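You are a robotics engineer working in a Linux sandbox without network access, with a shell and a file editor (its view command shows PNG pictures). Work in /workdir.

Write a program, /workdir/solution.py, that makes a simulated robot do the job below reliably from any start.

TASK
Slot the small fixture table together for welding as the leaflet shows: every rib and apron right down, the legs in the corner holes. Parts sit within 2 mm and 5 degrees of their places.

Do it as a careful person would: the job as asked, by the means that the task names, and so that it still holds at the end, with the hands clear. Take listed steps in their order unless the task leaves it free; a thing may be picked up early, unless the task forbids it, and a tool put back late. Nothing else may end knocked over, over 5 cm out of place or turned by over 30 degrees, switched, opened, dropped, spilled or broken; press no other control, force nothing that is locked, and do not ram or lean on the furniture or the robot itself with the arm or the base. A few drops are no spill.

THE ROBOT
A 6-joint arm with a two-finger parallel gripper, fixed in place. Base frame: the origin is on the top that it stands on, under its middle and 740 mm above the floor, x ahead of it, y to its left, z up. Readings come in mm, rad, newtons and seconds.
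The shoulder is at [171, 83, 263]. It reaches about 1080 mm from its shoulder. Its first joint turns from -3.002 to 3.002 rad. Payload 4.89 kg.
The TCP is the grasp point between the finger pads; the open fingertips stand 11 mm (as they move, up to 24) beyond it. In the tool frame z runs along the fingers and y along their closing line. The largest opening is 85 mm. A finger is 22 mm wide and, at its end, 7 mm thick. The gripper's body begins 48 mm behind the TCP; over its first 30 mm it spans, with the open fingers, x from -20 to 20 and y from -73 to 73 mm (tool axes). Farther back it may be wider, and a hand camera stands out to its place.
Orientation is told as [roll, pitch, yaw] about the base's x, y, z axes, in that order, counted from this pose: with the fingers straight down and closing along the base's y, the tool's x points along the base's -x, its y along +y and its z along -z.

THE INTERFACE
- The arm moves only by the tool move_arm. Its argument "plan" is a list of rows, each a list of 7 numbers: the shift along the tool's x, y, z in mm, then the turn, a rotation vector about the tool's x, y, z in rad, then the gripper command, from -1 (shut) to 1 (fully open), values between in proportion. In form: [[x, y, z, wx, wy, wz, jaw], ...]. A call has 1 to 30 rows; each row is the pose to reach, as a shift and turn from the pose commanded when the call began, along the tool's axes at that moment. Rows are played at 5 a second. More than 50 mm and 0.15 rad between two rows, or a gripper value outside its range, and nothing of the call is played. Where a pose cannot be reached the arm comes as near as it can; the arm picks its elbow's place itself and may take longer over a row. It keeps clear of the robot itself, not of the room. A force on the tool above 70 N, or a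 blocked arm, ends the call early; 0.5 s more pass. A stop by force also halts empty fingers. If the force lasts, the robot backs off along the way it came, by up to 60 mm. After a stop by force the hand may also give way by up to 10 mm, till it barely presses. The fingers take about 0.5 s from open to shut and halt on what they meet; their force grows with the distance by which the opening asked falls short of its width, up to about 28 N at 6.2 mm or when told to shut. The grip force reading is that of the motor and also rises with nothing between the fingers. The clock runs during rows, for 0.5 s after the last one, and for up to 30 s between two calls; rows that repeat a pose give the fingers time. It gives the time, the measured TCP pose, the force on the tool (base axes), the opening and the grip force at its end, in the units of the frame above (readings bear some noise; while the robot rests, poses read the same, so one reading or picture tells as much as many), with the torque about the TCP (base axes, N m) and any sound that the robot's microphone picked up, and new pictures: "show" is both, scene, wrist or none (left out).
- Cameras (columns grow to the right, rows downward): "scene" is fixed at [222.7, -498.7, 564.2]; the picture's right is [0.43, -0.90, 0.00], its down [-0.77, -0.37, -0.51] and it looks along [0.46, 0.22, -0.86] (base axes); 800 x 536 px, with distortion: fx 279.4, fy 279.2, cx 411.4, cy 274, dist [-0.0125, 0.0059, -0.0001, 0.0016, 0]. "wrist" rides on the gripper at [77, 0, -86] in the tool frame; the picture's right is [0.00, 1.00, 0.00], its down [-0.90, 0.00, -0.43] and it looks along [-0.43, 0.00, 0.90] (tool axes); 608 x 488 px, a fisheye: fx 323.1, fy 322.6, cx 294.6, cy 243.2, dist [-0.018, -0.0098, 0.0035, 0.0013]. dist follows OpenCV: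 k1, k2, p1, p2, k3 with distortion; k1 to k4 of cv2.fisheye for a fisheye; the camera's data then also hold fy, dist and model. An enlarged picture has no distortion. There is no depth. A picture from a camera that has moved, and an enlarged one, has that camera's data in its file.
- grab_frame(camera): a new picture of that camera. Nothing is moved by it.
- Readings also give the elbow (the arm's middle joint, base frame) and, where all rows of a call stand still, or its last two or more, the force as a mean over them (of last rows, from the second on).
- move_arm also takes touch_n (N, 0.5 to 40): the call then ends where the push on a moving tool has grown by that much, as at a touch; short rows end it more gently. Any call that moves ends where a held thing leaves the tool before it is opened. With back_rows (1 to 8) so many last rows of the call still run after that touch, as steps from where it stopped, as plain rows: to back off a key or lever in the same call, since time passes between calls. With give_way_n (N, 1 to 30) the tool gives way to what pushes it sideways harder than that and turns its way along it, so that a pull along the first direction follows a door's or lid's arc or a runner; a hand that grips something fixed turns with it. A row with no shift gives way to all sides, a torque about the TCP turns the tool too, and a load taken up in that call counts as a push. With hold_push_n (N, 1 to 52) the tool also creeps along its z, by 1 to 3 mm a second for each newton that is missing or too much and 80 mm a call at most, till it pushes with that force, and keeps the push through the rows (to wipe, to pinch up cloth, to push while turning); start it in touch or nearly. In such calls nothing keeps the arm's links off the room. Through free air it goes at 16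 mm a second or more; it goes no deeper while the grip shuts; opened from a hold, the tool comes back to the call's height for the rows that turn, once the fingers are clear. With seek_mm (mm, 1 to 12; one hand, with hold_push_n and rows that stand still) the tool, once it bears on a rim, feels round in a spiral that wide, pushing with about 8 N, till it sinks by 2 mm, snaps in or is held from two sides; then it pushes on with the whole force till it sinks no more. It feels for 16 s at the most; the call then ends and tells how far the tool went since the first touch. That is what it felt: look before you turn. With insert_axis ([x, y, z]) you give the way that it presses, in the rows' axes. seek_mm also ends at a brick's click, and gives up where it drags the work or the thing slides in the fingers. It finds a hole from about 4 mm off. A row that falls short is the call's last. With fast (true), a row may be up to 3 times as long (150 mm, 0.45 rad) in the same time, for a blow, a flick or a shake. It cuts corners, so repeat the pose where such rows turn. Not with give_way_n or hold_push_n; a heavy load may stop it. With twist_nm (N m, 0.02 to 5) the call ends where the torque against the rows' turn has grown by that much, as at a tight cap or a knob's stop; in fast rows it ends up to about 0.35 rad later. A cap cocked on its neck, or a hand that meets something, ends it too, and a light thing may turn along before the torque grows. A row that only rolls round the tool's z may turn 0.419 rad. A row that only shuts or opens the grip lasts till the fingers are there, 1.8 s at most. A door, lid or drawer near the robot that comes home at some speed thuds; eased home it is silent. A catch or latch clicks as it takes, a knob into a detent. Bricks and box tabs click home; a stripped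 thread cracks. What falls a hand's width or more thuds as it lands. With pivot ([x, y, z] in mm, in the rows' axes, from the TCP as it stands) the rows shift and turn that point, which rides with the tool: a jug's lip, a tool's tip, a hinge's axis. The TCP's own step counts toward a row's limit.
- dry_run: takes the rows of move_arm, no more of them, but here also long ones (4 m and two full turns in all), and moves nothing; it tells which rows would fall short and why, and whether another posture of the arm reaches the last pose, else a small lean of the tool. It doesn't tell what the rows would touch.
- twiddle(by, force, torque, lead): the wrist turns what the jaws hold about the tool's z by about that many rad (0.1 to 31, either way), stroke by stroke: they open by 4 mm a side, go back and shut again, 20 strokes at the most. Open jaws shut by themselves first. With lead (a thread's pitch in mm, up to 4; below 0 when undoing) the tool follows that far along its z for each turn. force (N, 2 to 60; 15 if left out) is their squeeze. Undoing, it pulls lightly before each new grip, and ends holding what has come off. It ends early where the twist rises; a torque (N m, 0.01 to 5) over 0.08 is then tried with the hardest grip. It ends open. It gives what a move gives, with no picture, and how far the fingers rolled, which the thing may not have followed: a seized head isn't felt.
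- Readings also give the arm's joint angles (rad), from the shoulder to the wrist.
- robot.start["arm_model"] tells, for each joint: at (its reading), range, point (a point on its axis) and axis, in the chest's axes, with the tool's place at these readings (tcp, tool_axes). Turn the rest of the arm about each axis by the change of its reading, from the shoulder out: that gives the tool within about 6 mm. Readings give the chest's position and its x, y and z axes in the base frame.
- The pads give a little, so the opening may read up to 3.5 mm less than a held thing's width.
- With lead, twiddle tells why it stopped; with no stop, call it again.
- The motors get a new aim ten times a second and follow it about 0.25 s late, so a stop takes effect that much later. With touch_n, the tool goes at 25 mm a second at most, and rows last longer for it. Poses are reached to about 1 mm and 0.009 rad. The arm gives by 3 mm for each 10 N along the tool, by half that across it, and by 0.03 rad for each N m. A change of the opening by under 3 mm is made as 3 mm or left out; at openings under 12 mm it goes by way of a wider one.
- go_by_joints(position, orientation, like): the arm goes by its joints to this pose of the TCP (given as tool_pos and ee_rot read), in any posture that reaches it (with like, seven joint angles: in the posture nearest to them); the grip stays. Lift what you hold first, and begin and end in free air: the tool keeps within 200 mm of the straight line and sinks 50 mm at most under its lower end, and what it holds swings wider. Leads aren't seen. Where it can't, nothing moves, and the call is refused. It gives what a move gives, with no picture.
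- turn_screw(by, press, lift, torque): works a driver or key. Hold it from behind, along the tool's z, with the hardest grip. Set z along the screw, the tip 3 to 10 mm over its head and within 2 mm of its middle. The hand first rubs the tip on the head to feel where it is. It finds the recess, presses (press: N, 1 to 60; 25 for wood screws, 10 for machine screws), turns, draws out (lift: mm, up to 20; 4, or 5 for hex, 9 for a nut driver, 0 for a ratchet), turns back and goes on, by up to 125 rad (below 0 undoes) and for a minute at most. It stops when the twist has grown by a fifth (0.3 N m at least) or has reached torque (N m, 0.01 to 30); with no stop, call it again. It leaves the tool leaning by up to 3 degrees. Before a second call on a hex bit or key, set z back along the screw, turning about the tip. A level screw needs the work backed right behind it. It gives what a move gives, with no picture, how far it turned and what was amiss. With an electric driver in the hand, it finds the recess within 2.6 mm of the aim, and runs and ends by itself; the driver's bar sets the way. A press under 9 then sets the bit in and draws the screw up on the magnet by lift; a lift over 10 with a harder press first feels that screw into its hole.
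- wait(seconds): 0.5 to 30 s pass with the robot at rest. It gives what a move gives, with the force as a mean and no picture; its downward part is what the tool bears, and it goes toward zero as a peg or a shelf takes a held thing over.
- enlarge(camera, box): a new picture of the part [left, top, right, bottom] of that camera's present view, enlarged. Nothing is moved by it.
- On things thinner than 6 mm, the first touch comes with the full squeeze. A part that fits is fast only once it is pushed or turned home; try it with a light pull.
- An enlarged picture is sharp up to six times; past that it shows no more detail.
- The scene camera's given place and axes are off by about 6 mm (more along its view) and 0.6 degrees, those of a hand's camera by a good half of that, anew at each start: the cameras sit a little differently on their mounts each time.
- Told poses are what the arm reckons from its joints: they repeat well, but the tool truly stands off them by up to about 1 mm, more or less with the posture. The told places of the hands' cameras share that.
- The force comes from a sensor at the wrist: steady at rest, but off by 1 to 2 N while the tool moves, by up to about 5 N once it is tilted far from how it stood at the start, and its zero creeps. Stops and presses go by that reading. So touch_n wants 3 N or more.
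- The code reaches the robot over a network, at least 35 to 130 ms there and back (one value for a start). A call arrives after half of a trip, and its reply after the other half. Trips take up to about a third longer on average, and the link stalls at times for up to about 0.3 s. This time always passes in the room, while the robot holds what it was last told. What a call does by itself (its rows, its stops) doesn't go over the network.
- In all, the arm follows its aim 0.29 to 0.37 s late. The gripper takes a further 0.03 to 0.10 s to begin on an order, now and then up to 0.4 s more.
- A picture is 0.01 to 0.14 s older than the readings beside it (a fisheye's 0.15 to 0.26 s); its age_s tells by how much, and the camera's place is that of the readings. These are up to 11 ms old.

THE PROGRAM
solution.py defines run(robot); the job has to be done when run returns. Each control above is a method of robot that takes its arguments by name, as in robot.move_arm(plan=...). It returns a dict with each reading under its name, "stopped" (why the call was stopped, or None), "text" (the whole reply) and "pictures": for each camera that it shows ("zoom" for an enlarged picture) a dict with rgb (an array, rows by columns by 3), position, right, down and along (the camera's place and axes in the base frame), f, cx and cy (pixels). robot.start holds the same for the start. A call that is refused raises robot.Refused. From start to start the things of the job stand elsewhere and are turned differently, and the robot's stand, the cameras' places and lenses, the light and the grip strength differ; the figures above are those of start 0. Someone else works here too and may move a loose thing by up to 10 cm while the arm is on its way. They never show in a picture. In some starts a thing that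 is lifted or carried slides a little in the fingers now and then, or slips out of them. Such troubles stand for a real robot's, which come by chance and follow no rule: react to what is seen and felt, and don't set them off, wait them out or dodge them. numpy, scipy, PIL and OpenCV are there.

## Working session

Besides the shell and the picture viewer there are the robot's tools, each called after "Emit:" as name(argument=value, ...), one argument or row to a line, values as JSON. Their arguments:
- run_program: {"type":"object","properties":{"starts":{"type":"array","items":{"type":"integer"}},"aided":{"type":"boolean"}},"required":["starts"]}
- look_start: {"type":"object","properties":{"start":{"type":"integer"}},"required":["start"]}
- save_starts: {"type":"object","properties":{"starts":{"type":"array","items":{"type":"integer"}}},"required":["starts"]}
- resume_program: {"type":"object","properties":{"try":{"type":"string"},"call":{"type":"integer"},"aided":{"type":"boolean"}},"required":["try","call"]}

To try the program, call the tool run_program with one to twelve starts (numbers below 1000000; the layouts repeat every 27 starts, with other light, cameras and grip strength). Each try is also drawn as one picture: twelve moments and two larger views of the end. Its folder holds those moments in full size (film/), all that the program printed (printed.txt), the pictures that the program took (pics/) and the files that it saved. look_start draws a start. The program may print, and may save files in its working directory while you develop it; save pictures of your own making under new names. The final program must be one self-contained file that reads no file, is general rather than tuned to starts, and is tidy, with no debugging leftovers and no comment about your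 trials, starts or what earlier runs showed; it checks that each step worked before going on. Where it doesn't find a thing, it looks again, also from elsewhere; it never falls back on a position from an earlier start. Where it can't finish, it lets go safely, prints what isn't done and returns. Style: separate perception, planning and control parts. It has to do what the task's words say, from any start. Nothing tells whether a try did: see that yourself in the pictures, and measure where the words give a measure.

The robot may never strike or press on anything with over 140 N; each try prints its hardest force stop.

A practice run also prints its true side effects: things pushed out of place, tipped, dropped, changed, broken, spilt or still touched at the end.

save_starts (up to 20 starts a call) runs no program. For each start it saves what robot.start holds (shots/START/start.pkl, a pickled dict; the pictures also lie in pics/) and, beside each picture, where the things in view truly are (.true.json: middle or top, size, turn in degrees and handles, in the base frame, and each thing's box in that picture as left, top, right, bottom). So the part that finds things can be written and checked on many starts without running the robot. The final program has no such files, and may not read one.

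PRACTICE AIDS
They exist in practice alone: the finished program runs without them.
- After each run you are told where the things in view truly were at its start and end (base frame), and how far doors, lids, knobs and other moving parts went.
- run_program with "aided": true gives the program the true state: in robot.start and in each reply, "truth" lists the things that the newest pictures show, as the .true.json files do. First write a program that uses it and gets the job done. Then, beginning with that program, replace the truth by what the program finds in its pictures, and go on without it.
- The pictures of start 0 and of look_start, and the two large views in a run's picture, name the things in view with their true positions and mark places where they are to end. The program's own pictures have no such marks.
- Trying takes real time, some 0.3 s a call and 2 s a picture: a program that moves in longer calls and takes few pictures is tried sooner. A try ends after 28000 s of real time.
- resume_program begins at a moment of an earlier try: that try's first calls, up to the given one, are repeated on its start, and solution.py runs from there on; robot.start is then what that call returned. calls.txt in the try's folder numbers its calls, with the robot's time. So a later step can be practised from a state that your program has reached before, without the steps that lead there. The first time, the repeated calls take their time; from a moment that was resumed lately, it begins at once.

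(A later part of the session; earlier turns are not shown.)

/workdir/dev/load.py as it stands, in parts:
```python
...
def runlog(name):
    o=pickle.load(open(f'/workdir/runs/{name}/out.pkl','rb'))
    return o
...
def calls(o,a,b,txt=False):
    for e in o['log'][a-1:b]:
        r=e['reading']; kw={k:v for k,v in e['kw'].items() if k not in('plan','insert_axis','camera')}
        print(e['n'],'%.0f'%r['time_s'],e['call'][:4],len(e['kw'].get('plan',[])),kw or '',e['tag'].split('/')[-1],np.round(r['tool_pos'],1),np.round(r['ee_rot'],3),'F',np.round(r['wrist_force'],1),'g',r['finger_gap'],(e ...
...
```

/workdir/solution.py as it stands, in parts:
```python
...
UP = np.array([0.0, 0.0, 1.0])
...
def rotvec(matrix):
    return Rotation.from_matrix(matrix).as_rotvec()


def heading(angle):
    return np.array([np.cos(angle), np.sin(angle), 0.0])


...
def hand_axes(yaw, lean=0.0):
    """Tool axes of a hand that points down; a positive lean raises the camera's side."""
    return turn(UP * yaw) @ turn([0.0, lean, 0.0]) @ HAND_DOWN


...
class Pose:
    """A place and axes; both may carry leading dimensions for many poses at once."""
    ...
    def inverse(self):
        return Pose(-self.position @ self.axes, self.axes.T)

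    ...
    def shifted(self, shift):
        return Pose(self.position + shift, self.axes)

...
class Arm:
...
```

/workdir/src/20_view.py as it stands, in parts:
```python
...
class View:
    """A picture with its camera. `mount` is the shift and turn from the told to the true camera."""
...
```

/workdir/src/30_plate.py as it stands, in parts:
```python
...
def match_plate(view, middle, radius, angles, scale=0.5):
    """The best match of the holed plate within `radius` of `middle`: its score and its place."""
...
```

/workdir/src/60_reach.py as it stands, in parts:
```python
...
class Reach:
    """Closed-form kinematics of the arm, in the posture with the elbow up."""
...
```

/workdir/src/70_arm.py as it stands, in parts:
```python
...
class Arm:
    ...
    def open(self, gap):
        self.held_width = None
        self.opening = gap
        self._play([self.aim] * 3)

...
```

```bash
cd /workdir; cat dev/main.py dev/drop.py dev/load.py dev/stat.py dev/ed.py; python dev/stat.py 014
```

```text
# ---- development harness ----
import pickle, traceback, time, sys
np.set_printoptions(precision=2, suppress=True, linewidth=200)
TR = open('trace.txt', 'w')
def stack():
    f, names = sys._getframe(2), []
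    while f:
        if isinstance(f.f_locals.get('self'), (Job, Scout)) and f.f_code.co_name[0] != '<': names.append(f.f_code.co_name)
        f = f.f_back
    return '/'.join(n for n in names[::-1] if n not in ('carry_out', 'attempt', 'advance'))
class Rec:
    def __init__(s, robot): s.r = robot; s.start = robot.start; s.Refused = robot.Refused; s.log = []; s.last = robot.start; s.extra = {}; s.hook = None
    def __getattr__(s, name):
        def call(**kw):
            tag = stack()
            if s.hook: kw = s.hook(name, kw, tag) or kw
            r = getattr(s.r, name)(**kw)
            if 'tool_pos' in r: s.last = r
            e = {k: v for k, v in r.items() if k != 'pictures'}
            e['pictures'] = {k: {**p, 'rgb': cv2.imencode('.png', np.asarray(p['rgb']))[1]} for k, p in (r.get('pictures') or {}).items()}
            e.update(call=name, kw=kw, tag=tag, n=len(s.log) + 1, reading={k: v for k, v in s.last.items() if k not in ('pictures', 'truth', 'arm_model')})
            s.log.append(e)
            if r.get('stopped') and 'touch_n' not in kw and 'seek_mm' not in kw: say('STOP', tag, r['stopped'])
            if 'seek_mm' in kw: say('SEEK', tag, r['stopped'])
            return r
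        return call
    def save(s): pickle.dump({'log': s.log, 'arm_model': s.start.get('arm_model'), **s.extra}, open('out.pkl', 'wb'))
def say(*a): print('%4d %5.0f' % (len(REC.log), REC.last['time_s']), *a, file=TR, flush=True)
def short(x):
    if isinstance(x, Pose): return 'P%s' % np.round(x.position, 1)
    if isinstance(x, float): return '%.2f' % x
    if isinstance(x, Move): return 'Move(cost %.2f w%.0f final %s %s)' % (x.grip.cost, x.grip.width, x.final, short(x.target))
    if isinstance(x, Grip): return 'Grip(%s z%s)' % (short(x.hand), x.hand.axes[:, 2])
    if isinstance(x, (tuple, list)): return '(' + ', '.join(map(short, x)) + ')'
    return str(x)[:70]
def traced(owner, name, fmt=lambda a, r: short(r)):
    f = owner[name] if isinstance(owner, dict) else getattr(owner, name)
    def g(*a, **k):
        t0 = time.process_time(); r = f(*a, **k); say(name, fmt(a, r), '[%.1fs]' % (time.process_time() - t0)); return r
    owner.__setitem__(name, g) if isinstance(owner, dict) else setattr(owner, name, g)
def delta(a, b):
    d = a.inverse() @ b; return 'd%s r%s' % (d.position, (rotvec(d.axes) * 1000).round())
G = globals()
for n in ('calibrate', 'find_stray_part', 'plan_part_move', 'plan_leg_move', 'plan_parking', 'choose_edge', 'fit_bench_edge', 'plan_press'): traced(G, n)
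for n in ('fit_held_part', 'fit_seated_part', 'fit_racked_part'): traced(G, n, lambda a, r: '%s %s %.2f' % (a[1].name, delta(a[2], r[0]), r[1]))
traced(G, 'fit_held_leg', lambda a, r: short(r.position - a[2].position))
traced(G, 'surest_leg', lambda a, r: '%s -> %s %s' % (short(a[1]), short(r), r and r.axes[:, 2]))
traced(G, 'fit_set_leg', lambda a, r: short(r and r.position - a[1].position))
_fl = find_legs
def find_legs(*a):
    r = _fl(*a)
    if len(a) < 3: say('find_legs', short(r))
    return r
traced(Job, 'lower')
_let_go = Job.let_go
def let_go(self): say('SETBACK', sys.exc_info()[1], self.arm.pose.position); _let_go(self)
Job.let_go = let_go
def run(robot):
    global REC
    REC = Rec(robot); job = Job(REC)
    if 'make_hook' in G: REC.hook = make_hook(job)
    try:
        job.carry_out(); job.finish()
    except Exception: traceback.print_exc(limit=-4, file=sys.stdout)
    REC.extra.update(mount=job.arm.mount, plate=job.bench and (job.bench.plate.centre, job.bench.plate.yaw)); REC.save(); say('END')

DROP = dict(part=0.3, leg=0.3, most=4)
def make_hook(job):
    rng = np.random.default_rng(int(abs(REC.start['pictures']['scene']['position'][0]) * 1000) + SEED); state = dict(n=0, armed=False)
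    def hook(name, kw, tag):
        if name != 'move_arm': return
        last = tag.split('/')[-1]
        if last in ('take_part', 'take_leg'):
            state['armed'] = rng.random() < DROP[last[5:]]
        elif last in ('slot_in', 'bring_leg') and state['armed'] and state['n'] < DROP['most'] and len(kw['plan']) > 6:
            state['armed'] = False; state['n'] += 1
            plan = kw['plan']; k = int(rng.integers(1, min(len(plan) - 2, 22))); wide = 2 * (job.arm.gap + 7) / 85 - 1
            rest = (plan[k:k + 3] + [plan[-1]] * 3)[:3]
            say('DROP', tag, k, len(plan))
            return dict(kw, plan=plan[:k] + [r[:6] + [wide] for r in rest + rest[-1:]] + [rest[-1]] * 4)
    return hook
SEED = 0
import pickle,sys,glob,time,os
for f in sorted(glob.glob('/workdir/src/*.py')): exec(compile(open(f).read(),f,'exec'))
np.set_printoptions(precision=4,suppress=True,linewidth=200)
def pic(r): return list(r['pictures'].values())[0]
def tool(r): return Pose(np.array(r['tool_pos'],float),Rotation.from_euler('xyz',r['ee_rot']).as_matrix()@HAND_DOWN)
def mkview(r,mount):
    v=View(pic(r),mount); b=hand_balls(r['reading']['finger_gap']); v.hide(tool(r['reading']).carry(b[:,:3]),b[:,3]+2); return v
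def bgr(v): return np.ascontiguousarray(v.rgb[...,::-1].astype(np.uint8))
def sheet(ims,cols,out='dev/a.png'):
    H=max(i.shape[0] for i in ims); W=max(i.shape[1] for i in ims); M=np.zeros((-(-len(ims)//cols)*H,cols*W,3),np.uint8)
    for k,i in enumerate(ims):
        r,c=divmod(k,cols); M[r*H:r*H+i.shape[0],c*W:c*W+i.shape[1]]=i if i.ndim==3 else i[...,None]
    cv2.imwrite(out,M)
def dots(im,v,pts,col=(0,255,0)):
    for p in v.project(pts):
        if np.abs(p).max()<5000: cv2.circle(im,(int(p[0]*16),int(p[1]*16)),14,col,-1,cv2.LINE_AA,4)
def runlog(name):
    o=pickle.load(open(f'/workdir/runs/{name}/out.pkl','rb'))
    return o
def lview(o,e,mount=True):
    p=dict(pic(e)); p['rgb']=cv2.imdecode(p['rgb'],1)
    v=View(p,o['mount'] if mount else None)
    if mount:
        b=hand_balls(e['reading']['finger_gap']); v.hide(tool(e['reading']).carry(b[:,:3]),b[:,3]+1.5)
    return v
def tagged(o,*tags): return [e for e in o['log'] if e['tag'] in tags and e['call'] in ('enlarge','grab_frame')]
def label(im,t): cv2.putText(im,str(t),(5,20),0,0.6,(0,255,255),2); return im
def calls(o,a,b,txt=False):
    for e in o['log'][a-1:b]:
        r=e['reading']; kw={k:v for k,v in e['kw'].items() if k not in('plan','insert_axis','camera')}
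        print(e['n'],'%.0f'%r['time_s'],e['call'][:4],len(e['kw'].get('plan',[])),kw or '',e['tag'].split('/')[-1],np.round(r['tool_pos'],1),np.round(r['ee_rot'],3),'F',np.round(r['wrist_force'],1),'g',r['finger_gap'],(e.get('stopped') or '')[:50],np.round(r['joint angles'],2) if txt else '',e['text'][:txt] if txt else '')
def at(o,n): return lview(o,o['log'][n-1])
import sys,re,glob
for f in sorted(glob.glob(f'runs/{sys.argv[1]}_*/trace.txt')):
    L=open(f).read().splitlines(); g=lambda k:[l for l in L if f' {k} ' in l]
    sh=lambda k:[float(l.split()[-2]) for l in g(k)] or [9]
    low=[float(l.split()[3]) for l in g('lower')]
    dz=[float(re.search(r'd\[(.*?)\]',l).group(1).split()[2]) for l in g('fit_seated_part')] or [0]
    print(f[5:-10],'cal',re.findall(r'([\d.]+)\) \[',' '.join(g('calibrate'))),'rack %.2f held %.2f seat %.2f dz %.1f..%.1f'%(min(sh('fit_racked_part')),min(sh('fit_held_part')),min(sh('fit_seated_part')),min(dz),max(dz)),'seeks',len(g('SEEK')),'low',[x for x in low if abs(x)>1.4],'insp',len(g('surest_leg')),'none',sum('-> None' in l for l in g('surest_leg')),'setb',len(g('SETBACK')),'stop',len(g('STOP')),'slid',[l.split('fit_held_leg')[1].split(']')[0] for l in g('fit_held_leg') if '[0. 0. 0.]' not in l],'cpu',max(float(x) for x in re.findall(r'\[([\d.]+)s\]',' '.join(L))))
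def edit(path,*pairs):
    s=open('/workdir/src/'+path).read()
    for a,b in zip(pairs[::2],pairs[1::2]):
        if isinstance(a,tuple):
            i=s.index(a[0]); j=s.index(a[1],i+1) if a[1] else len(s); s=s[:i]+b+s[j:]
        else:
            assert s.count(a)==1,(s.count(a),a); s=s.replace(a,b)
    open('/workdir/src/'+path,'w').write(s)
014_start27 cal ['0.89'] rack 0.76 held 0.80 seat 0.53 dz -0.6..0.9 seeks 4 low [] insp 20 none 0 setb 3 stop 0 slid [] cpu 3.6Traceback (most recent call last):
  File "/workdir/dev/stat.py", line 7, in <module>
    print(f[5:-10],'cal',re.findall(r'([\d.]+)\) \[',' '.join(g('calibrate'))),'rack %.2f held %.2f seat %.2f dz %.1f..%.1f'%(min(sh('fit_racked_part')),min(sh('fit_held_part')),min(sh('fit_seated_part')),min(dz),max(dz)),'seeks',len(g('SEEK')),'low',[x for x in low if abs(x)>1.4],'insp',len(g('surest_leg')),'none',sum('-> None' in l for l in g('surest_leg')),'setb',len(g('SETBACK')),'stop',len(g('STOP')),'slid',[l.split('fit_held_leg')[1].split(']')[0] for l in g('fit_held_leg') if '[0. 0. 0.]' not in l],'cpu',max(float(x) for x in re.findall(r'\[([\d.]+)s\]',' '.join(L))))
                                                                                                                                                                                                                                                                                                                                                                                                                                                                                                                                     ~~~^^^^^^^^^^^^^^^^^^^^^^^^^^^^^^^^^^^^^^^^^^^^^^^^^^^^^^^^^^^^
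ValueError: max() iterable argument is empty
```

```bash
cd /workdir; cat > dev/t32.py <<'E'
exec(open('dev/load.py').read())
import json
for s in range(30):
    st=pickle.load(open(f'shots/{s}/start.pkl','rb'))
    tr=json.load(open(glob.glob(f'shots/{s}/pics/*scene*.true.json')[0]))
    tr=tr if isinstance(tr,list) else tr.get('things',tr)
    pl=[t for t in tr if 'plate' in str(t.get('name',''))]
    R=Reach(st); v=View(st['pictures']['scene']); t0=time.time()
    _,p=match_plate(v,R.shoulder,900,np.radians(np.arange(0,180,6)),0.25)
    sc,p=match_plate(v,p.centre,16,p.yaw+np.radians(np.arange(-6,6.1,1)))
    m=pl[0].get('middle',pl[0].get('top')) if pl else None
    print(s,'%.2f'%sc,p.centre[:2].round(),'%.2f'%p.yaw,m,'sh',R.shoulder.round(),'cam',v.position.round(),'hand',st['tool_pos'],'q',np.round(st['joint angles'],2)[:4],'%.1f'%(time.time()-t0))
E
python dev/t32.py
```

```text
0 0.94 [ 330. -401.] 1.57 None sh [ 60.   0. 263.] cam [ 223. -499.  564.] hand [495.1, -359.6, 307.2] q [-0.93  0.19  0.    1.72] 0.6
1 0.89 [ 313. -401.] 1.57 None sh [ 60.   0. 263.] cam [398. 495. 566.] hand [104.0, -558.8, 238.9] q [-1.73  0.25  0.    1.84] 0.6
2 0.89 [ 331. -376.] 1.57 None sh [ 60.   0. 263.] cam [403. 496. 566.] hand [209.5, -596.8, 308.3] q [-1.55  0.3   0.    1.57] 0.7
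3 0.86 [ 335. -507.] 1.57 None sh [ 60.   0. 263.] cam [401. 496. 566.] hand [496.6, -232.3, 321.8] q [-0.76  0.01  0.    1.88] 0.6
4 0.94 [ 329. -498.] 1.57 None sh [ 60.  -0. 263.] cam [ 398. -649.  724.] hand [23.7, -622.5, 282.1] q [-1.85  0.34  0.    1.59] 0.6
5 0.95 [ 335. -450.] 1.57 None sh [ 60.   0. 263.] cam [ 222. -500.  564.] hand [339.8, -347.8, 285.3] q [-1.2  -0.08  0.    2.07] 0.7
6 0.94 [ 337. -494.] 1.57 None sh [ 60.  -0. 263.] cam [  52. -502.  724.] hand [454.5, -333.9, 239.5] q [-0.96  0.15  0.    1.96] 0.7
7 0.89 [ 333. -450.] 1.57 None sh [ 60.   0. 263.] cam [398. 495. 567.] hand [384.3, -518.1, 344.3] q [-1.23  0.27  0.    1.52] 0.7
8 0.91 [ 328. -483.] 1.57 None sh [ 60.   0. 263.] cam [402. 496. 725.] hand [219.5, -523.9, 259.8] q [-1.52  0.19  0.    1.85] 0.7
9 0.88 [ 317. -507.] 1.55 None sh [ 60.   0. 263.] cam [398. 496. 566.] hand [517.5, -180.6, 268.2] q [-0.65  0.05  0.    1.99] 0.6
10 0.94 [ 318. -494.] 1.57 None sh [ 60.  -0. 263.] cam [  50. -648.  724.] hand [343.0, -440.4, 291.8] q [-1.26  0.1   0.    1.86] 0.6
11 0.90 [ 318. -408.] 1.57 None sh [ 60.   0. 263.] cam [403. 646. 725.] hand [305.8, -427.4, 320.1] q [-1.32  0.01  0.    1.89] 0.6
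12 0.86 [ 330. -506.] 1.57 None sh [ 60.   0. 263.] cam [ 398. -650.  724.] hand [89.8, -637.8, 324.6] q [-1.74  0.35  0.    1.47] 0.6
13 0.85 [ 336. -469.] 1.57 None sh [ 60.   0. 263.] cam [400. 494. 568.] hand [327.1, -321.7, 301.0] q [-1.2  -0.17  0.    2.1 ] 0.6
14 0.88 [ 323. -506.] 1.57 None sh [ 60.   0. 263.] cam [398. 496. 565.] hand [121.6, -455.9, 246.2] q [-1.73  0.    0.    2.1 ] 0.6
15 0.93 [ 282. -551.] 1.57 None sh [ 60.   0. 263.] cam [  53. -500.  564.] hand [506.6, -245.3, 241.8] q [-0.77  0.13  0.    1.98] 0.6
16 0.95 [ 331. -399.] 1.57 None sh [ 60.   0. 263.] cam [  53. -649.  724.] hand [520.0, -377.7, 332.6] q [-0.92  0.24  0.    1.59] 0.6
17 0.95 [ 327. -406.] 1.57 None sh [ 60.  -0. 263.] cam [ 222. -649.  564.] hand [417.8, -462.3, 278.0] q [-1.14  0.26  0.    1.72] 0.6
18 0.95 [ 321. -507.] 1.57 None sh [ 60.   0. 263.] cam [ 399. -501.  724.] hand [113.9, -594.8, 263.3] q [-1.71  0.3   0.    1.7 ] 0.6
19 0.93 [ 283. -562.] 1.57 None sh [ 60.   0. 263.] cam [  51. -648.  724.] hand [34.5, -567.8, 295.5] q [-1.85  0.21  0.    1.74] 0.6
20 0.94 [ 319. -405.] 1.59 None sh [ 60.   0. 263.] cam [ 399. -499.  723.] hand [-12.7, -490.2, 245.7] q [-1.99  0.09  0.    2.01] 0.6
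21 0.89 [ 339. -486.] 1.57 None sh [ 60.  -0. 263.] cam [397. 496. 566.] hand [396.4, -485.4, 312.3] q [-1.19  0.24  0.    1.64] 0.6
22 0.84 [ 279. -506.] 1.57 None sh [ 60.   0. 263.] cam [399. 495. 567.] hand [336.2, -524.1, 274.3] q [-1.31  0.28  0.    1.7 ] 0.6
23 0.95 [ 319. -510.] 1.57 None sh [ 60.   0. 263.] cam [ 399. -502.  724.] hand [-38.1, -559.1, 337.7] q [-1.98  0.17  0.    1.66] 0.6
24 0.90 [ 275. -548.] 1.57 None sh [ 60.  -0. 263.] cam [  52. -650.  724.] hand [414.3, -297.1, 242.7] q [-0.99  0.02  0.    2.1 ] 0.6
25 0.95 [ 329. -506.] 1.57 None sh [ 60.   0. 263.] cam [  52. -648.  724.] hand [445.2, -440.1, 286.0] q [-1.08  0.25  0.    1.7 ] 0.6
26 0.93 [ 271. -556.] 1.57 None sh [ 60.   0. 263.] cam [ 399. -501.  724.] hand [125.0, -521.7, 327.0] q [-1.7   0.08  0.    1.79] 0.7
27 0.86 [ 325. -412.] 1.57 None sh [ 60.   0. 263.] cam [401. 644. 568.] hand [544.5, -193.2, 269.6] q [-0.64  0.12  0.    1.91] 0.6
28 0.92 [ 323. -407.] 1.57 None sh [ 60.   0. 263.] cam [ 398. -650.  724.] hand [261.8, -459.9, 336.1] q [-1.43  0.02  0.    1.84] 0.6
29 0.88 [ 313. -384.] 1.57 None sh [ 60.   0. 263.] cam [397. 496. 566.] hand [284.1, -561.4, 311.6] q [-1.42  0.28  0.    1.6 ] 0.6
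```

```bash
cd /workdir; cat > dev/t33.py <<'E'
exec(open('dev/load.py').read())
for s,a,b in ((31,1,4),(35,1,5)):
    o=runlog(f'014_start{s}'); print(s); calls(o,a,b,260)
print(open('runs/014_start37/trace.txt').read().split('SETBACK the arm did not')[0][-600:])
E
python dev/t33.py; grep -n "SETBACK\|DROP" runs/014_start37/trace.txt; grep -l dry_run dev/*.py; grep -h -m3 -i "dry" runs/*/calls.txt | head -3
```

```text
31
1 1 move 7  find_plate [-217.5 -744.7  237.7] [-0.001  0.001  0.002] F [ 0.4 -0.2 -0.5] g 85.3  [-2.1   0.78  0.    1.    1.79  1.57 -2.1 ] time_s: 1.1
tool_pos: [-217.5, -744.7, 237.7]
ee_rot: [-0.001, 0.001, 0.002]
wrist_force: [0.4, -0.2, -0.5]
torque: [0.03, 0.08, 0.01]
finger_gap: 85.3
finger_force: 0.0
joint angles: [-2.096, 0.784, 0.0, 1.004, 1.791, 1.573, -2.098]
elbow: [-85.0, -263.0, 564
2 2 move 14 {'touch_n': 15} let_go [-217.5 -744.8  237.7] [-0.001  0.001  0.002] F [ 0.7 -0.3 -0.7] g 85.3  [-2.1   0.78  0.    1.    1.79  1.57 -2.1 ] time_s: 2.3
tool_pos: [-217.5, -744.8, 237.7]
ee_rot: [-0.001, 0.001, 0.002]
wrist_force: [0.7, -0.3, -0.7]
torque: [0.06, 0.11, 0.0]
finger_gap: 85.3
finger_force: 0.1
joint angles: [-2.096, 0.784, 0.0, 1.004, 1.791, 1.573, -2.098]
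elbow: [-85.0, -263.0, 564.
3 3 move 5  find_plate [-217.5 -744.8  237.7] [-0.001  0.001  0.002] F [ 0.4 -0.2 -0.8] g 85.3  [-2.1   0.78  0.    1.    1.79  1.57 -2.1 ] time_s: 3.1
tool_pos: [-217.5, -744.8, 237.7]
ee_rot: [-0.001, 0.001, 0.002]
wrist_force: [0.4, -0.2, -0.8]
torque: [0.05, 0.06, 0.01]
finger_gap: 85.3
finger_force: 0.1
joint angles: [-2.096, 0.784, 0.0, 1.004, 1.791, 1.573, -2.098]
elbow: [-85.0, -263.0, 564
4 4 move 14 {'touch_n': 15} let_go [-217.5 -744.8  237.7] [-0.001  0.001  0.002] F [ 0.5 -0.4 -0.6] g 85.3  [-2.1   0.78  0.    1.    1.79  1.57 -2.1 ] time_s: 4.2
tool_pos: [-217.5, -744.8, 237.7]
ee_rot: [-0.001, 0.001, 0.002]
wrist_force: [0.5, -0.4, -0.6]
torque: [0.08, 0.08, 0.01]
finger_gap: 85.3
finger_force: 0.0
joint angles: [-2.096, 0.784, 0.0, 1.004, 1.791, 1.573, -2.098]
elbow: [-85.0, -263.0, 564
35
1 2 move 5  find_plate [ 113.  -544.4  369.9] [0. 0. 0.] F [-0.3  0.3 -0.3] g 85.2  [-1.72  0.11  0.    1.65  1.76  1.57 -1.72] time_s: 1.7
tool_pos: [113.0, -544.4, 369.9]
ee_rot: [0.0, 0.0, 0.0]
wrist_force: [-0.3, 0.3, -0.3]
torque: [-0.05, -0.04, -0.02]
finger_gap: 85.2
finger_force: 0.0
joint angles: [-1.721, 0.106, 0.0, 1.653, 1.761, 1.571, -1.721]
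elbow: [60.0, -45.9, 686.0]
joi
2 3 move 3  find_plate [ 113.  -544.5  369.8] [0. 0. 0.] F [-0.2  0.4 -0.2] g 85.2  [-1.72  0.11  0.    1.65  1.76  1.57 -1.72] time_s: 2.9
tool_pos: [113.0, -544.5, 369.8]
ee_rot: [0.0, 0.0, 0.0]
wrist_force: [-0.2, 0.4, -0.2]
mean force: [-0.17, 0.37, -0.25]
torque: [-0.06, -0.02, -0.01]
finger_gap: 85.2
finger_force: 0.0
joint angles: [-1.721, 0.106, 0.0, 1.653, 1.761, 1.571, -1.721
3 10 move 30  find_plate [ 103.8 -510.7  369.5] [-0.007 -0.009 -0.053] F [-0.3 -0.3  0.1] g 85.2  [-1.75  0.02  0.    1.75  1.77  1.56 -1.7 ] time_s: 9.8
tool_pos: [103.8, -510.7, 369.5]
ee_rot: [-0.007, -0.009, -0.053]
wrist_force: [-0.3, -0.3, 0.1]
torque: [0.05, -0.05, 0.01]
finger_gap: 85.2
finger_force: 0.0
joint angles: [-1.754, 0.019, 0.0, 1.749, 1.773, 1.562, -1.702]
elbow: [65.1, -8.8, 688.
4 16 move 30  find_plate [  93.2 -468.5  369.7] [-0.007 -0.023 -0.131] F [ 0.2 -0.7 -0.1] g 85.2  [-1.8  -0.09  0.    1.85  1.77  1.55 -1.67] time_s: 16.4
tool_pos: [93.2, -468.5, 369.7]
ee_rot: [-0.007, -0.023, -0.131]
wrist_force: [0.2, -0.7, -0.1]
torque: [0.11, 0.02, 0.01]
finger_gap: 85.2
finger_force: 0.1
joint angles: [-1.801, -0.089, 0.0, 1.852, 1.768, 1.548, -1.67]
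elbow: [75.1, 34.8, 686.2
5 23 move 30  find_plate [  80.9 -418.5  370.1] [-0.004 -0.03  -0.227] F [ 0.1 -0.3  0.2] g 85.2  [-1.86 -0.22  0.    1.96  1.74  1.54 -1.64] time_s: 22.9
tool_pos: [80.9, -418.5, 370.1]
ee_rot: [-0.004, -0.03, -0.227]
wrist_force: [0.1, -0.3, 0.2]
torque: [0.06, 0.0, 0.01]
finger_gap: 85.2
finger_force: 0.1
joint angles: [-1.864, -0.218, 0.0, 1.958, 1.742, 1.541, -1.637]
elbow: [93.0, 86.0, 678.2]

 r[-9.  0. -1.] 0.90 [0.1s]
  28    68 find_legs ((P[ 441.5 -883.8   86.6], 0.80), (P[ 502.2 -844.4   81.6], 0.64), (P[ 493.3 -596.5   82.6], 0.64), (P[ 486.5 -523.2   81.8], 0.45), (P[ 386.5 -396.9   12.5], 0.42), (P[ 370.6 -386.3  129. ], 0.41), (P[ 363.1 -150.   101.6], 0.39), (P[ 362.7 -525.4   12.5], 0.39))
  32    85 surest_leg P[ 441.5 -883.8   86.6] -> P[ 440.2 -883.8   86.2] [0. 0. 1.] [1.1s]
  33    89 STOP get_bearings/add_legs/inspect_leg/look_round/look_from stopped in row 5: the arm was blocked (forearm on something outside); the commanded pose is now the measured one
  33    89 
14:  33    89 SETBACK the arm did not get where it was sent [ 400.7 -859.3  184.9]
70: 223   573 DROP advance_part/slot_in 8 30
71: 224   578 SETBACK the held thing slipped in or out of the fingers [ 331.4 -208.1  117.3]
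103: 349   896 DROP advance_leg/set_leg/bring_leg 1 28
104: 350   899 SETBACK the held thing slipped in or out of the fingers [ 497.9 -833.1  164.6]
```

```bash
cd /workdir; cat > dev/t33.py <<'E'
exec(open('dev/load.py').read())
o=runlog('014_start31'); print(o['log'][0]['text'][260:900]); print(o['log'][0]['kw'])
o=runlog('014_start35'); print(o['log'][4]['text'][260:900])
o=runlog('014_start37'); calls(o,29,35,1); print(o['log'][32]['text'][200:900]); print(np.round(o['log'][32]['kw']['plan'],2))
print(o['arm_model'])
E
python dev/t33.py; cat runs/014_start37/printed.txt | tail -12; ls runs/014_start37 runs/014_start37/film
```

```text
.1]
out of reach, approached as far as the arm can: row 2 (row 2: the arm would meet the robot's body; short by 18.0 mm and 0.0 rad)
joints allow a turn about the tool's z of: [5.061, -0.873]
chest position: [0.1, 0.0, 263.1]
chest axes: [[1.0, 0.0, 0.0], [0.0, 1.0, 0.0], [0.0, 0.0, 1.0]]
{'plan': [[0.013645807419862876, -0.013645800597032576, -13.64579604834401, 2.602011199111724e-21, -2.142381509464896e-19, -1.3226943784914805e-17, 1.0], [0.03927913648095682, -0.039279116841385076, -39.279103748352554, 5.811323384312385e-20, 5.811342553001092e-20, 4.195089744051766e-17, 1.0], [0.07689998718333868, -0.07689994873339856, -76.89992310002572, 5.811323384312385e-20, 5.811342553001092e-20, 4.195089744051766e-17, 1.0], [0.11452083788572054, -0.11452078062529836, -114.52074245169877, -1.5872709223379587e-19, -1.587269005469088e-19, 4.195089744046345e-17, 1.0], [0.1401541669468429, -0.14015409686976454, -140.15405015170734, 2.602011199111724e-21, -2.142381509464896e-19, -1.3226943784914805e-17, 1.0], [0.15379997436667736, -0.15379989746668343, -153.79984620005132, 2.602011199111724e-21, -2.142381509464896e-19, -1.3226943784914805e-17, 1.0],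 [0.15379997436667736, -0.15379989746668343, -153.79984620005132, 2.602011199111724e-21, -2.142381509464896e-19, -1.3226943784914805e-17, 1.0]]}
out of reach, approached as far as the arm can: row 29 (row 29: the arm would meet the robot's body; short by 5.0 mm and 0.017 rad)
joints allow a turn about the tool's z of: [4.538, -1.396]
chest position: [-0.1, 0.0, 263.0]
chest axes: [[1.0, 0.0, 0.0], [0.0, 1.0, 0.0], [0.0, 0.0, 1.0]]
29 80 move 29  look_from [ 467.2 -838.9  178.7] [ 0.002 -0.199 -2.093] F [-0.5  0.5 -0.4] g 85.3  [-1.22  1.26  0.    0.28  1.67  1.72  0.86] t
30 80 enla 0 {'box': [185, 130, 405, 350]} look_from [ 467.2 -838.9  178.7] [ 0.002 -0.199 -2.093] F [-0.5  0.5 -0.4] g 85.3  [-1.22  1.26  0.    0.28  1.67  1.72  0.86] 2
31 85 move 21  look_from [ 355.7 -885.2  167.8] [ 0.024  0.9   -3.124] F [1.2 2.1 0. ] g 85.3  [-1.6   1.21  0.    0.59  1.78  0.67  1.52] t
32 85 enla 0 {'box': [185, 130, 405, 350]} look_from [ 355.7 -885.2  167.8] [ 0.024  0.9   -3.124] F [1.2 2.1 0. ] g 85.3  [-1.6   1.21  0.    0.59  1.78  0.67  1.52] 2
33 89 move 5  look_from [ 400.7 -859.3  184.9] [ 0.045  0.897 -3.11 ] F [1.1 2.5 0.4] g 85.3 stopped in row 5: the arm was blocked (forearm on  [-1.55  1.12  0.    0.75  1.94  0.67  1.61] t
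34 93 move 14 {'touch_n': 15} let_go [ 365.8 -858.9  213. ] [ 0.045  0.899 -3.11 ] F [1.  2.2 0.6] g 85.3  [-1.59  1.07  0.    0.77  1.85  0.67  1.54] t
35 95 move 7  find_plate [ 365.6 -858.7  370.3] [ 0.046  0.897 -3.11 ] F [ 0.7  2.1 -0.4] g 85.3  [-1.59  1.01  0.    0.48  1.5   0.67  1.54] t
oint angles: [-1.55, 1.124, 0.0, 0.75, 1.936, 0.674, 1.613]
elbow: [75.0, -382.9, 447.1]
joints allow a turn about the tool's z of: [1.396, -4.538]
the forearm leant on something, up to 78 N
chest position: [-0.1, -0.1, 263.0]
chest axes: [[1.0, 0.0, 0.0], [0.0, 1.0, 0.0], [0.0, 0.0, 1.0]]
hardest press of base, trunk or arm so far: 78 N
stops so far: 1
stopped in row 5: the arm was blocked (forearm on something outside); the commanded pose is now the measured one
[[  0.     0.     0.    -0.     0.    -0.     1.  ]
 [ 13.36 -20.56  27.93   0.01  -0.     0.01   1.  ]
 [ 26.71 -41.13  55.85   0.01  -0.     0.01   1.  ]
 [ 26.71 -41.13  55.85   0.01  -0.     0.01   1.  ]
 [ 26.71 -41.13  55.85   0.01  -0.     0.01   1.  ]]
{'at': [-0.78679, -0.19949, 0.0, 2.23123, 2.03226, 1.57167, -0.78714], 'range': [[-2.96706, 2.96706], [-1.65806, 1.95477], [0.0, 0.0], [0.03491, 2.86234], [-1.15192, 4.76475], [-2.96706, 2.96706], [-3.05433, 3.05433]], 'point': [[60.0, 0.0, 0.0], [157.7, 97.5, 0.0], [157.7, 97.5, 0.0], [5.5, 64.6, 416.6], [253.4, -184.0, 242.3], [343.3, -94.3, 242.3], [413.9, -165.2, 142.3]], 'axis': [[0.0, 0.0, 1.0], [0.708, 0.7062, 0.0], [0.0, 0.0, 0.0], [0.708, 0.7062, 0.0], [-0.708, -0.7062, 0.0], [-0.7062, 0.7081, -0.0006], [-0.0002, -0.001, -1.0]], 'slides': [False, False, False, False, False, False, False], 'tcp': [413.9, -165.4, 0.3], 'tool_axes': [[-1.0, -0.0005, 0.0002], [-0.0005, 1.0, -0.001], [-0.0002, -0.001, -1.0]]}
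Setback: the arm did not get where it was sent.
Setback: the held thing slipped in or out of the fingers.
Setback: the held thing slipped in or out of the fingers.
The table is slotted together.
runs/014_start37:
calls.txt
film
film.png
out.pkl
pics
printed.txt
solution.py
trace.txt

runs/014_start37/film:
00_0s.png
01_46s.png
02_85s.png
03_118s.png
04_177s.png
05_256s.png
06_362s.png
07_507s.png
08_701s.png
09_829s.png
10_975s.png
11_1133s.png
```

View /workdir/runs/014_start37/film/02_85s.png

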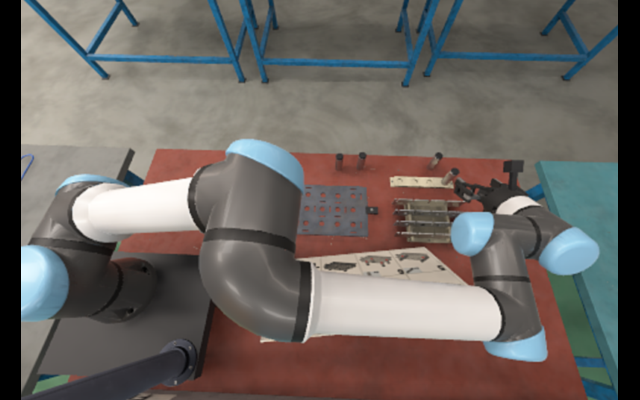

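View /workdir/runs/014_start31/film.png

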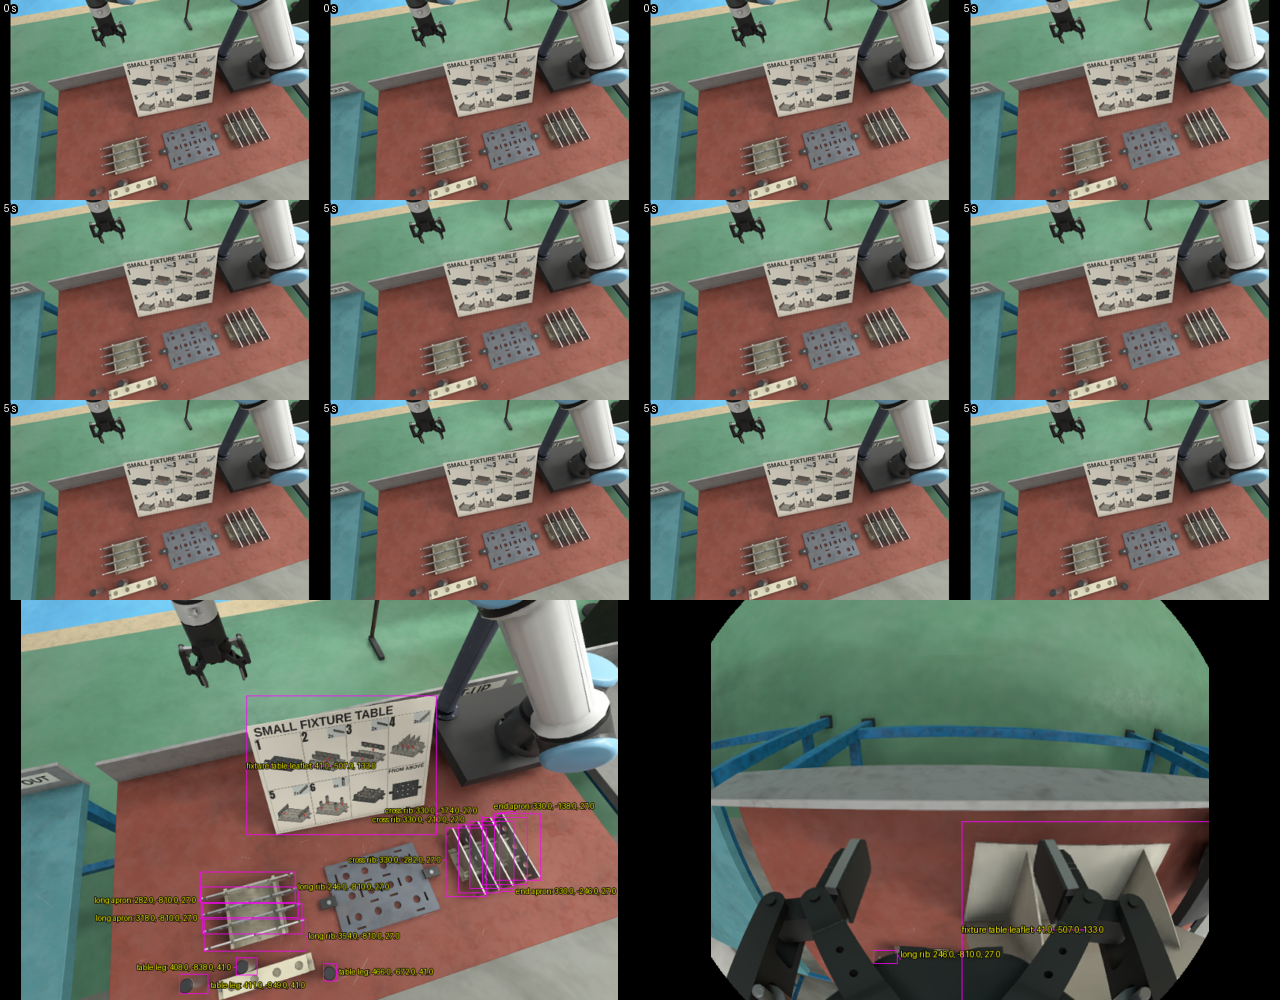

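```bash
cd /workdir; cat > dev/t33.py <<'E'
exec(open('dev/load.py').read())
import json
for s in range(27):
    tr=json.load(open(glob.glob(f'shots/{s}/pics/*scene*.true.json')[0]))
    tr=tr if isinstance(tr,list) else tr.get('things',tr)
    for t in tr:
        if 'leaflet' in str(t): print(s,{k:v for k,v in t.items() if k not in('box','name')})
E
python dev/t33.py; cat dev/t27.py
```

```text
1 {'centre': [27.0, -444.0, 133.0], 'size': [420.0, 193.0, 265.0], 'yaw': 79.0, 'tilt': 0, 'foot_top_z': [0.0, 265.0]}
2 {'centre': [55.0, -451.0, 133.0], 'size': [420.0, 193.0, 265.0], 'yaw': 102.0, 'tilt': 0, 'foot_top_z': [0.0, 265.0]}
4 {'centre': [41.0, -507.0, 133.0], 'size': [420.0, 193.0, 265.0], 'yaw': 86.0, 'tilt': 0, 'foot_top_z': [0.0, 265.0]}
5 {'centre': [9.0, -523.0, 133.0], 'size': [420.0, 193.0, 265.0], 'yaw': 85.0, 'tilt': 0, 'foot_top_z': [0.0, 265.0]}
7 {'centre': [12.0, -508.0, 133.0], 'size': [420.0, 193.0, 265.0], 'yaw': 94.0, 'tilt': 0, 'foot_top_z': [0.0, 265.0]}
8 {'centre': [20.0, -591.0, 133.0], 'size': [420.0, 193.0, 265.0], 'yaw': 105.0, 'tilt': 0, 'foot_top_z': [0.0, 265.0]}
10 {'centre': [86.0, -587.0, 133.0], 'size': [420.0, 193.0, 265.0], 'yaw': 99.0, 'tilt': 0, 'foot_top_z': [0.0, 265.0]}
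11 {'centre': [46.0, -479.0, 133.0], 'size': [420.0, 193.0, 265.0], 'yaw': 90.0, 'tilt': 0, 'foot_top_z': [0.0, 265.0]}
12 {'centre': [25.0, -494.0, 133.0], 'size': [420.0, 193.0, 265.0], 'yaw': 98.0, 'tilt': 0, 'foot_top_z': [0.0, 265.0]}
13 {'centre': [96.0, -424.0, 133.0], 'size': [420.0, 193.0, 265.0], 'yaw': 79.0, 'tilt': 0, 'foot_top_z': [0.0, 265.0]}
14 {'centre': [13.0, -444.0, 133.0], 'size': [420.0, 193.0, 265.0], 'yaw': 104.0, 'tilt': 0, 'foot_top_z': [0.0, 265.0]}
17 {'centre': [4.0, -473.0, 133.0], 'size': [420.0, 193.0, 265.0], 'yaw': 94.0, 'tilt': 0, 'foot_top_z': [0.0, 265.0]}
18 {'centre': [-12.0, -489.0, 133.0], 'size': [420.0, 193.0, 265.0], 'yaw': 101.0, 'tilt': 0, 'foot_top_z': [0.0, 265.0]}
19 {'centre': [-43.0, -572.0, 133.0], 'size': [420.0, 193.0, 265.0], 'yaw': 74.0, 'tilt': 0, 'foot_top_z': [0.0, 265.0]}
20 {'centre': [96.0, -444.0, 133.0], 'size': [420.0, 193.0, 265.0], 'yaw': 95.0, 'tilt': 0, 'foot_top_z': [0.0, 265.0]}
21 {'centre': [58.0, -436.0, 133.0], 'size': [420.0, 193.0, 265.0], 'yaw': 77.0, 'tilt': 0, 'foot_top_z': [0.0, 265.0]}
22 {'centre': [-24.0, -607.0, 133.0], 'size': [420.0, 193.0, 265.0], 'yaw': 87.0, 'tilt': 0, 'foot_top_z': [0.0, 265.0]}
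23 {'centre': [5.0, -527.0, 133.0], 'size': [420.0, 193.0, 265.0], 'yaw': 108.0, 'tilt': 0, 'foot_top_z': [0.0, 265.0]}
24 {'centre': [35.0, -492.0, 133.0], 'size': [420.0, 193.0, 265.0], 'yaw': 86.0, 'tilt': 0, 'foot_top_z': [0.0, 265.0]}
26 {'centre': [-18.0, -589.0, 133.0], 'size': [420.0, 193.0, 265.0], 'yaw': 92.0, 'tilt': 0, 'foot_top_z': [0.0, 265.0]}
exec(open('dev/load.py').read())
K={k.name:k for k in LEAFLET_ORDER}
def world(name):
    o=runlog(name); st=pickle.load(open(f'shots/{int(name.split("start")[1])%27}/start.pkl','rb')); R=Reach(st)
    B=Bench(Plate(*o['plate'])); E=tagged(o,'first','survey'); V=[lview(o,e) for e in E]
    T={t['name']+str(t['centre']):t for e in E for t in e['truth']}.values()
    for kinds in RACKS:
        P=[Part(K[t['name']],Pose(np.array(t['centre'])+22.5*UP,turn(UP*np.radians(t['yaw']))),True) for t in T if t['name'] in [k.name for k in kinds]]
        B.parts+=P; B.fixtures+=rack_solids(P)
    for t in T:
        if t['name']!='table leg': continue
        a=UP if t['tilt']==0 else heading(np.radians(t['yaw']+90))
        if t['tilt'] and (a[0]<-.5 or a[1]>.5): a=-a
        B.legs.append(Pose(np.array(t['centre'])+[0,0,.5*(t['tilt']>0)]+40.75*a,axes_about(a)))
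    t0=time.time(); B.ground.add(V,B.fixtures); print('ground %.1f'%(time.time()-t0))
    return o,R,B
if __name__=='__main__':
  ims=[]
  for s in (36,32,43,46):
    o,R,B=world(f'010_start{s}'); G=B.ground
    t0=time.time(); edge=choose_edge(R,B); print(s,'edge',edge,'%.1f'%(time.time()-t0))
    for p in B.parts[:1]+B.parts[3:5]+B.parts[-1:]:
        t0=time.time(); m=plan_part_move(R,p,B.seat(p.kind,p.kind.places[0]),edge,B.solids([p,*B.legs])); print('  ',p.kind.name,p.pose.position,m and (m.grip.cost,m.final),'%.1f'%(time.time()-t0))
    for pos,x in (((330,-650,2),0.3),((300,-450,8),1.5)):
        p=Part(LONG_RIB,Pose(B.plate.centre*[1,1,0]+np.array(pos)-[200,-450,0]-(130,0,0)*np.array(pos[2]>2),axes_of(heading(x+1),heading(x+1+np.pi/2))))
        t0=time.time(); m=plan_part_move(R,p,B.seat(p.kind,p.kind.places[0]),edge,B.solids(B.legs)); print('   flat',m and (m.grip.cost,m.final,m.grip.width),'%.1f'%(time.time()-t0))
    p=Part(CROSS_RIB,next(overhanging(*edge))); t0=time.time(); m=plan_part_move(R,p,B.seat(p.kind,p.kind.places[0]),edge,B.solids(B.legs)); print('   edge',m and (m.grip.cost,m.final,m.grip.hand.position),'%.1f'%(time.time()-t0))
    print('   park',parking_places(R,B,B.legs[0])[:,:2].tolist())
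    h=np.where(G.off_bench<0,60,0)+np.where(G.off_unknown<0,80,0)+np.clip(G.into_large,0,115); im=np.dstack([h]*3).astype(np.uint8)
    im[np.min([f.distance(G.points+UP*5) for f in B.things()],0)<0]=(0,200,0); ims.append(im[::-1])
  sheet(ims,4)
```

```bash
cd /workdir; cat > dev/exp4.py <<'E'

import pickle
def run(robot):
    arm=Arm(robot); R=arm.reach; out=[]
    print('cam',np.round(robot.start['pictures']['scene']['position']),'q',robot.start['joint angles'],arm.pose.position)
    def dry(poses):
        st=[arm.aim.inverse()@p for p in poses]
        try: r=robot.dry_run(plan=[[*map(float,s.position),*map(float,rotvec(s.axes)),1.0] for s in st])
        except robot.Refused as e: return {'text':'REF '+str(e)}
        return r
    r=dry([arm.aim.shifted(k*20*UP) for k in range(1,7)]); print({k:v for k,v in r.items() if k!='pictures'})
    mid=lambda b,rad,z: Pose(R.shoulder*[1,1,0]+rad*heading(b)+z*UP,hand_axes(b+1.2))
    for z in (100,240,370):
        for rad in (330,420,520,620,720,820):
            if rad==820 and z>300: continue
            for bs in (np.arange(-1.2,-2.5,-0.05),np.arange(-0.8,1.0,0.07)):
                first=[arm.aim.shifted([0,0,0]),mid(-1.2,np.linalg.norm((arm.aim.position-R.shoulder)[:2]),240),mid(-1.0,600,z)]
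                r=dry(first+[mid(b,rad,z) for b in bs]); out.append((z,rad,bs,r['text']))
    pickle.dump(out,open('out.pkl','wb'))
    print(out[0][3][:600])
E
cat src/*.py dev/exp4.py > solution.py
```

```text
(no output)
```

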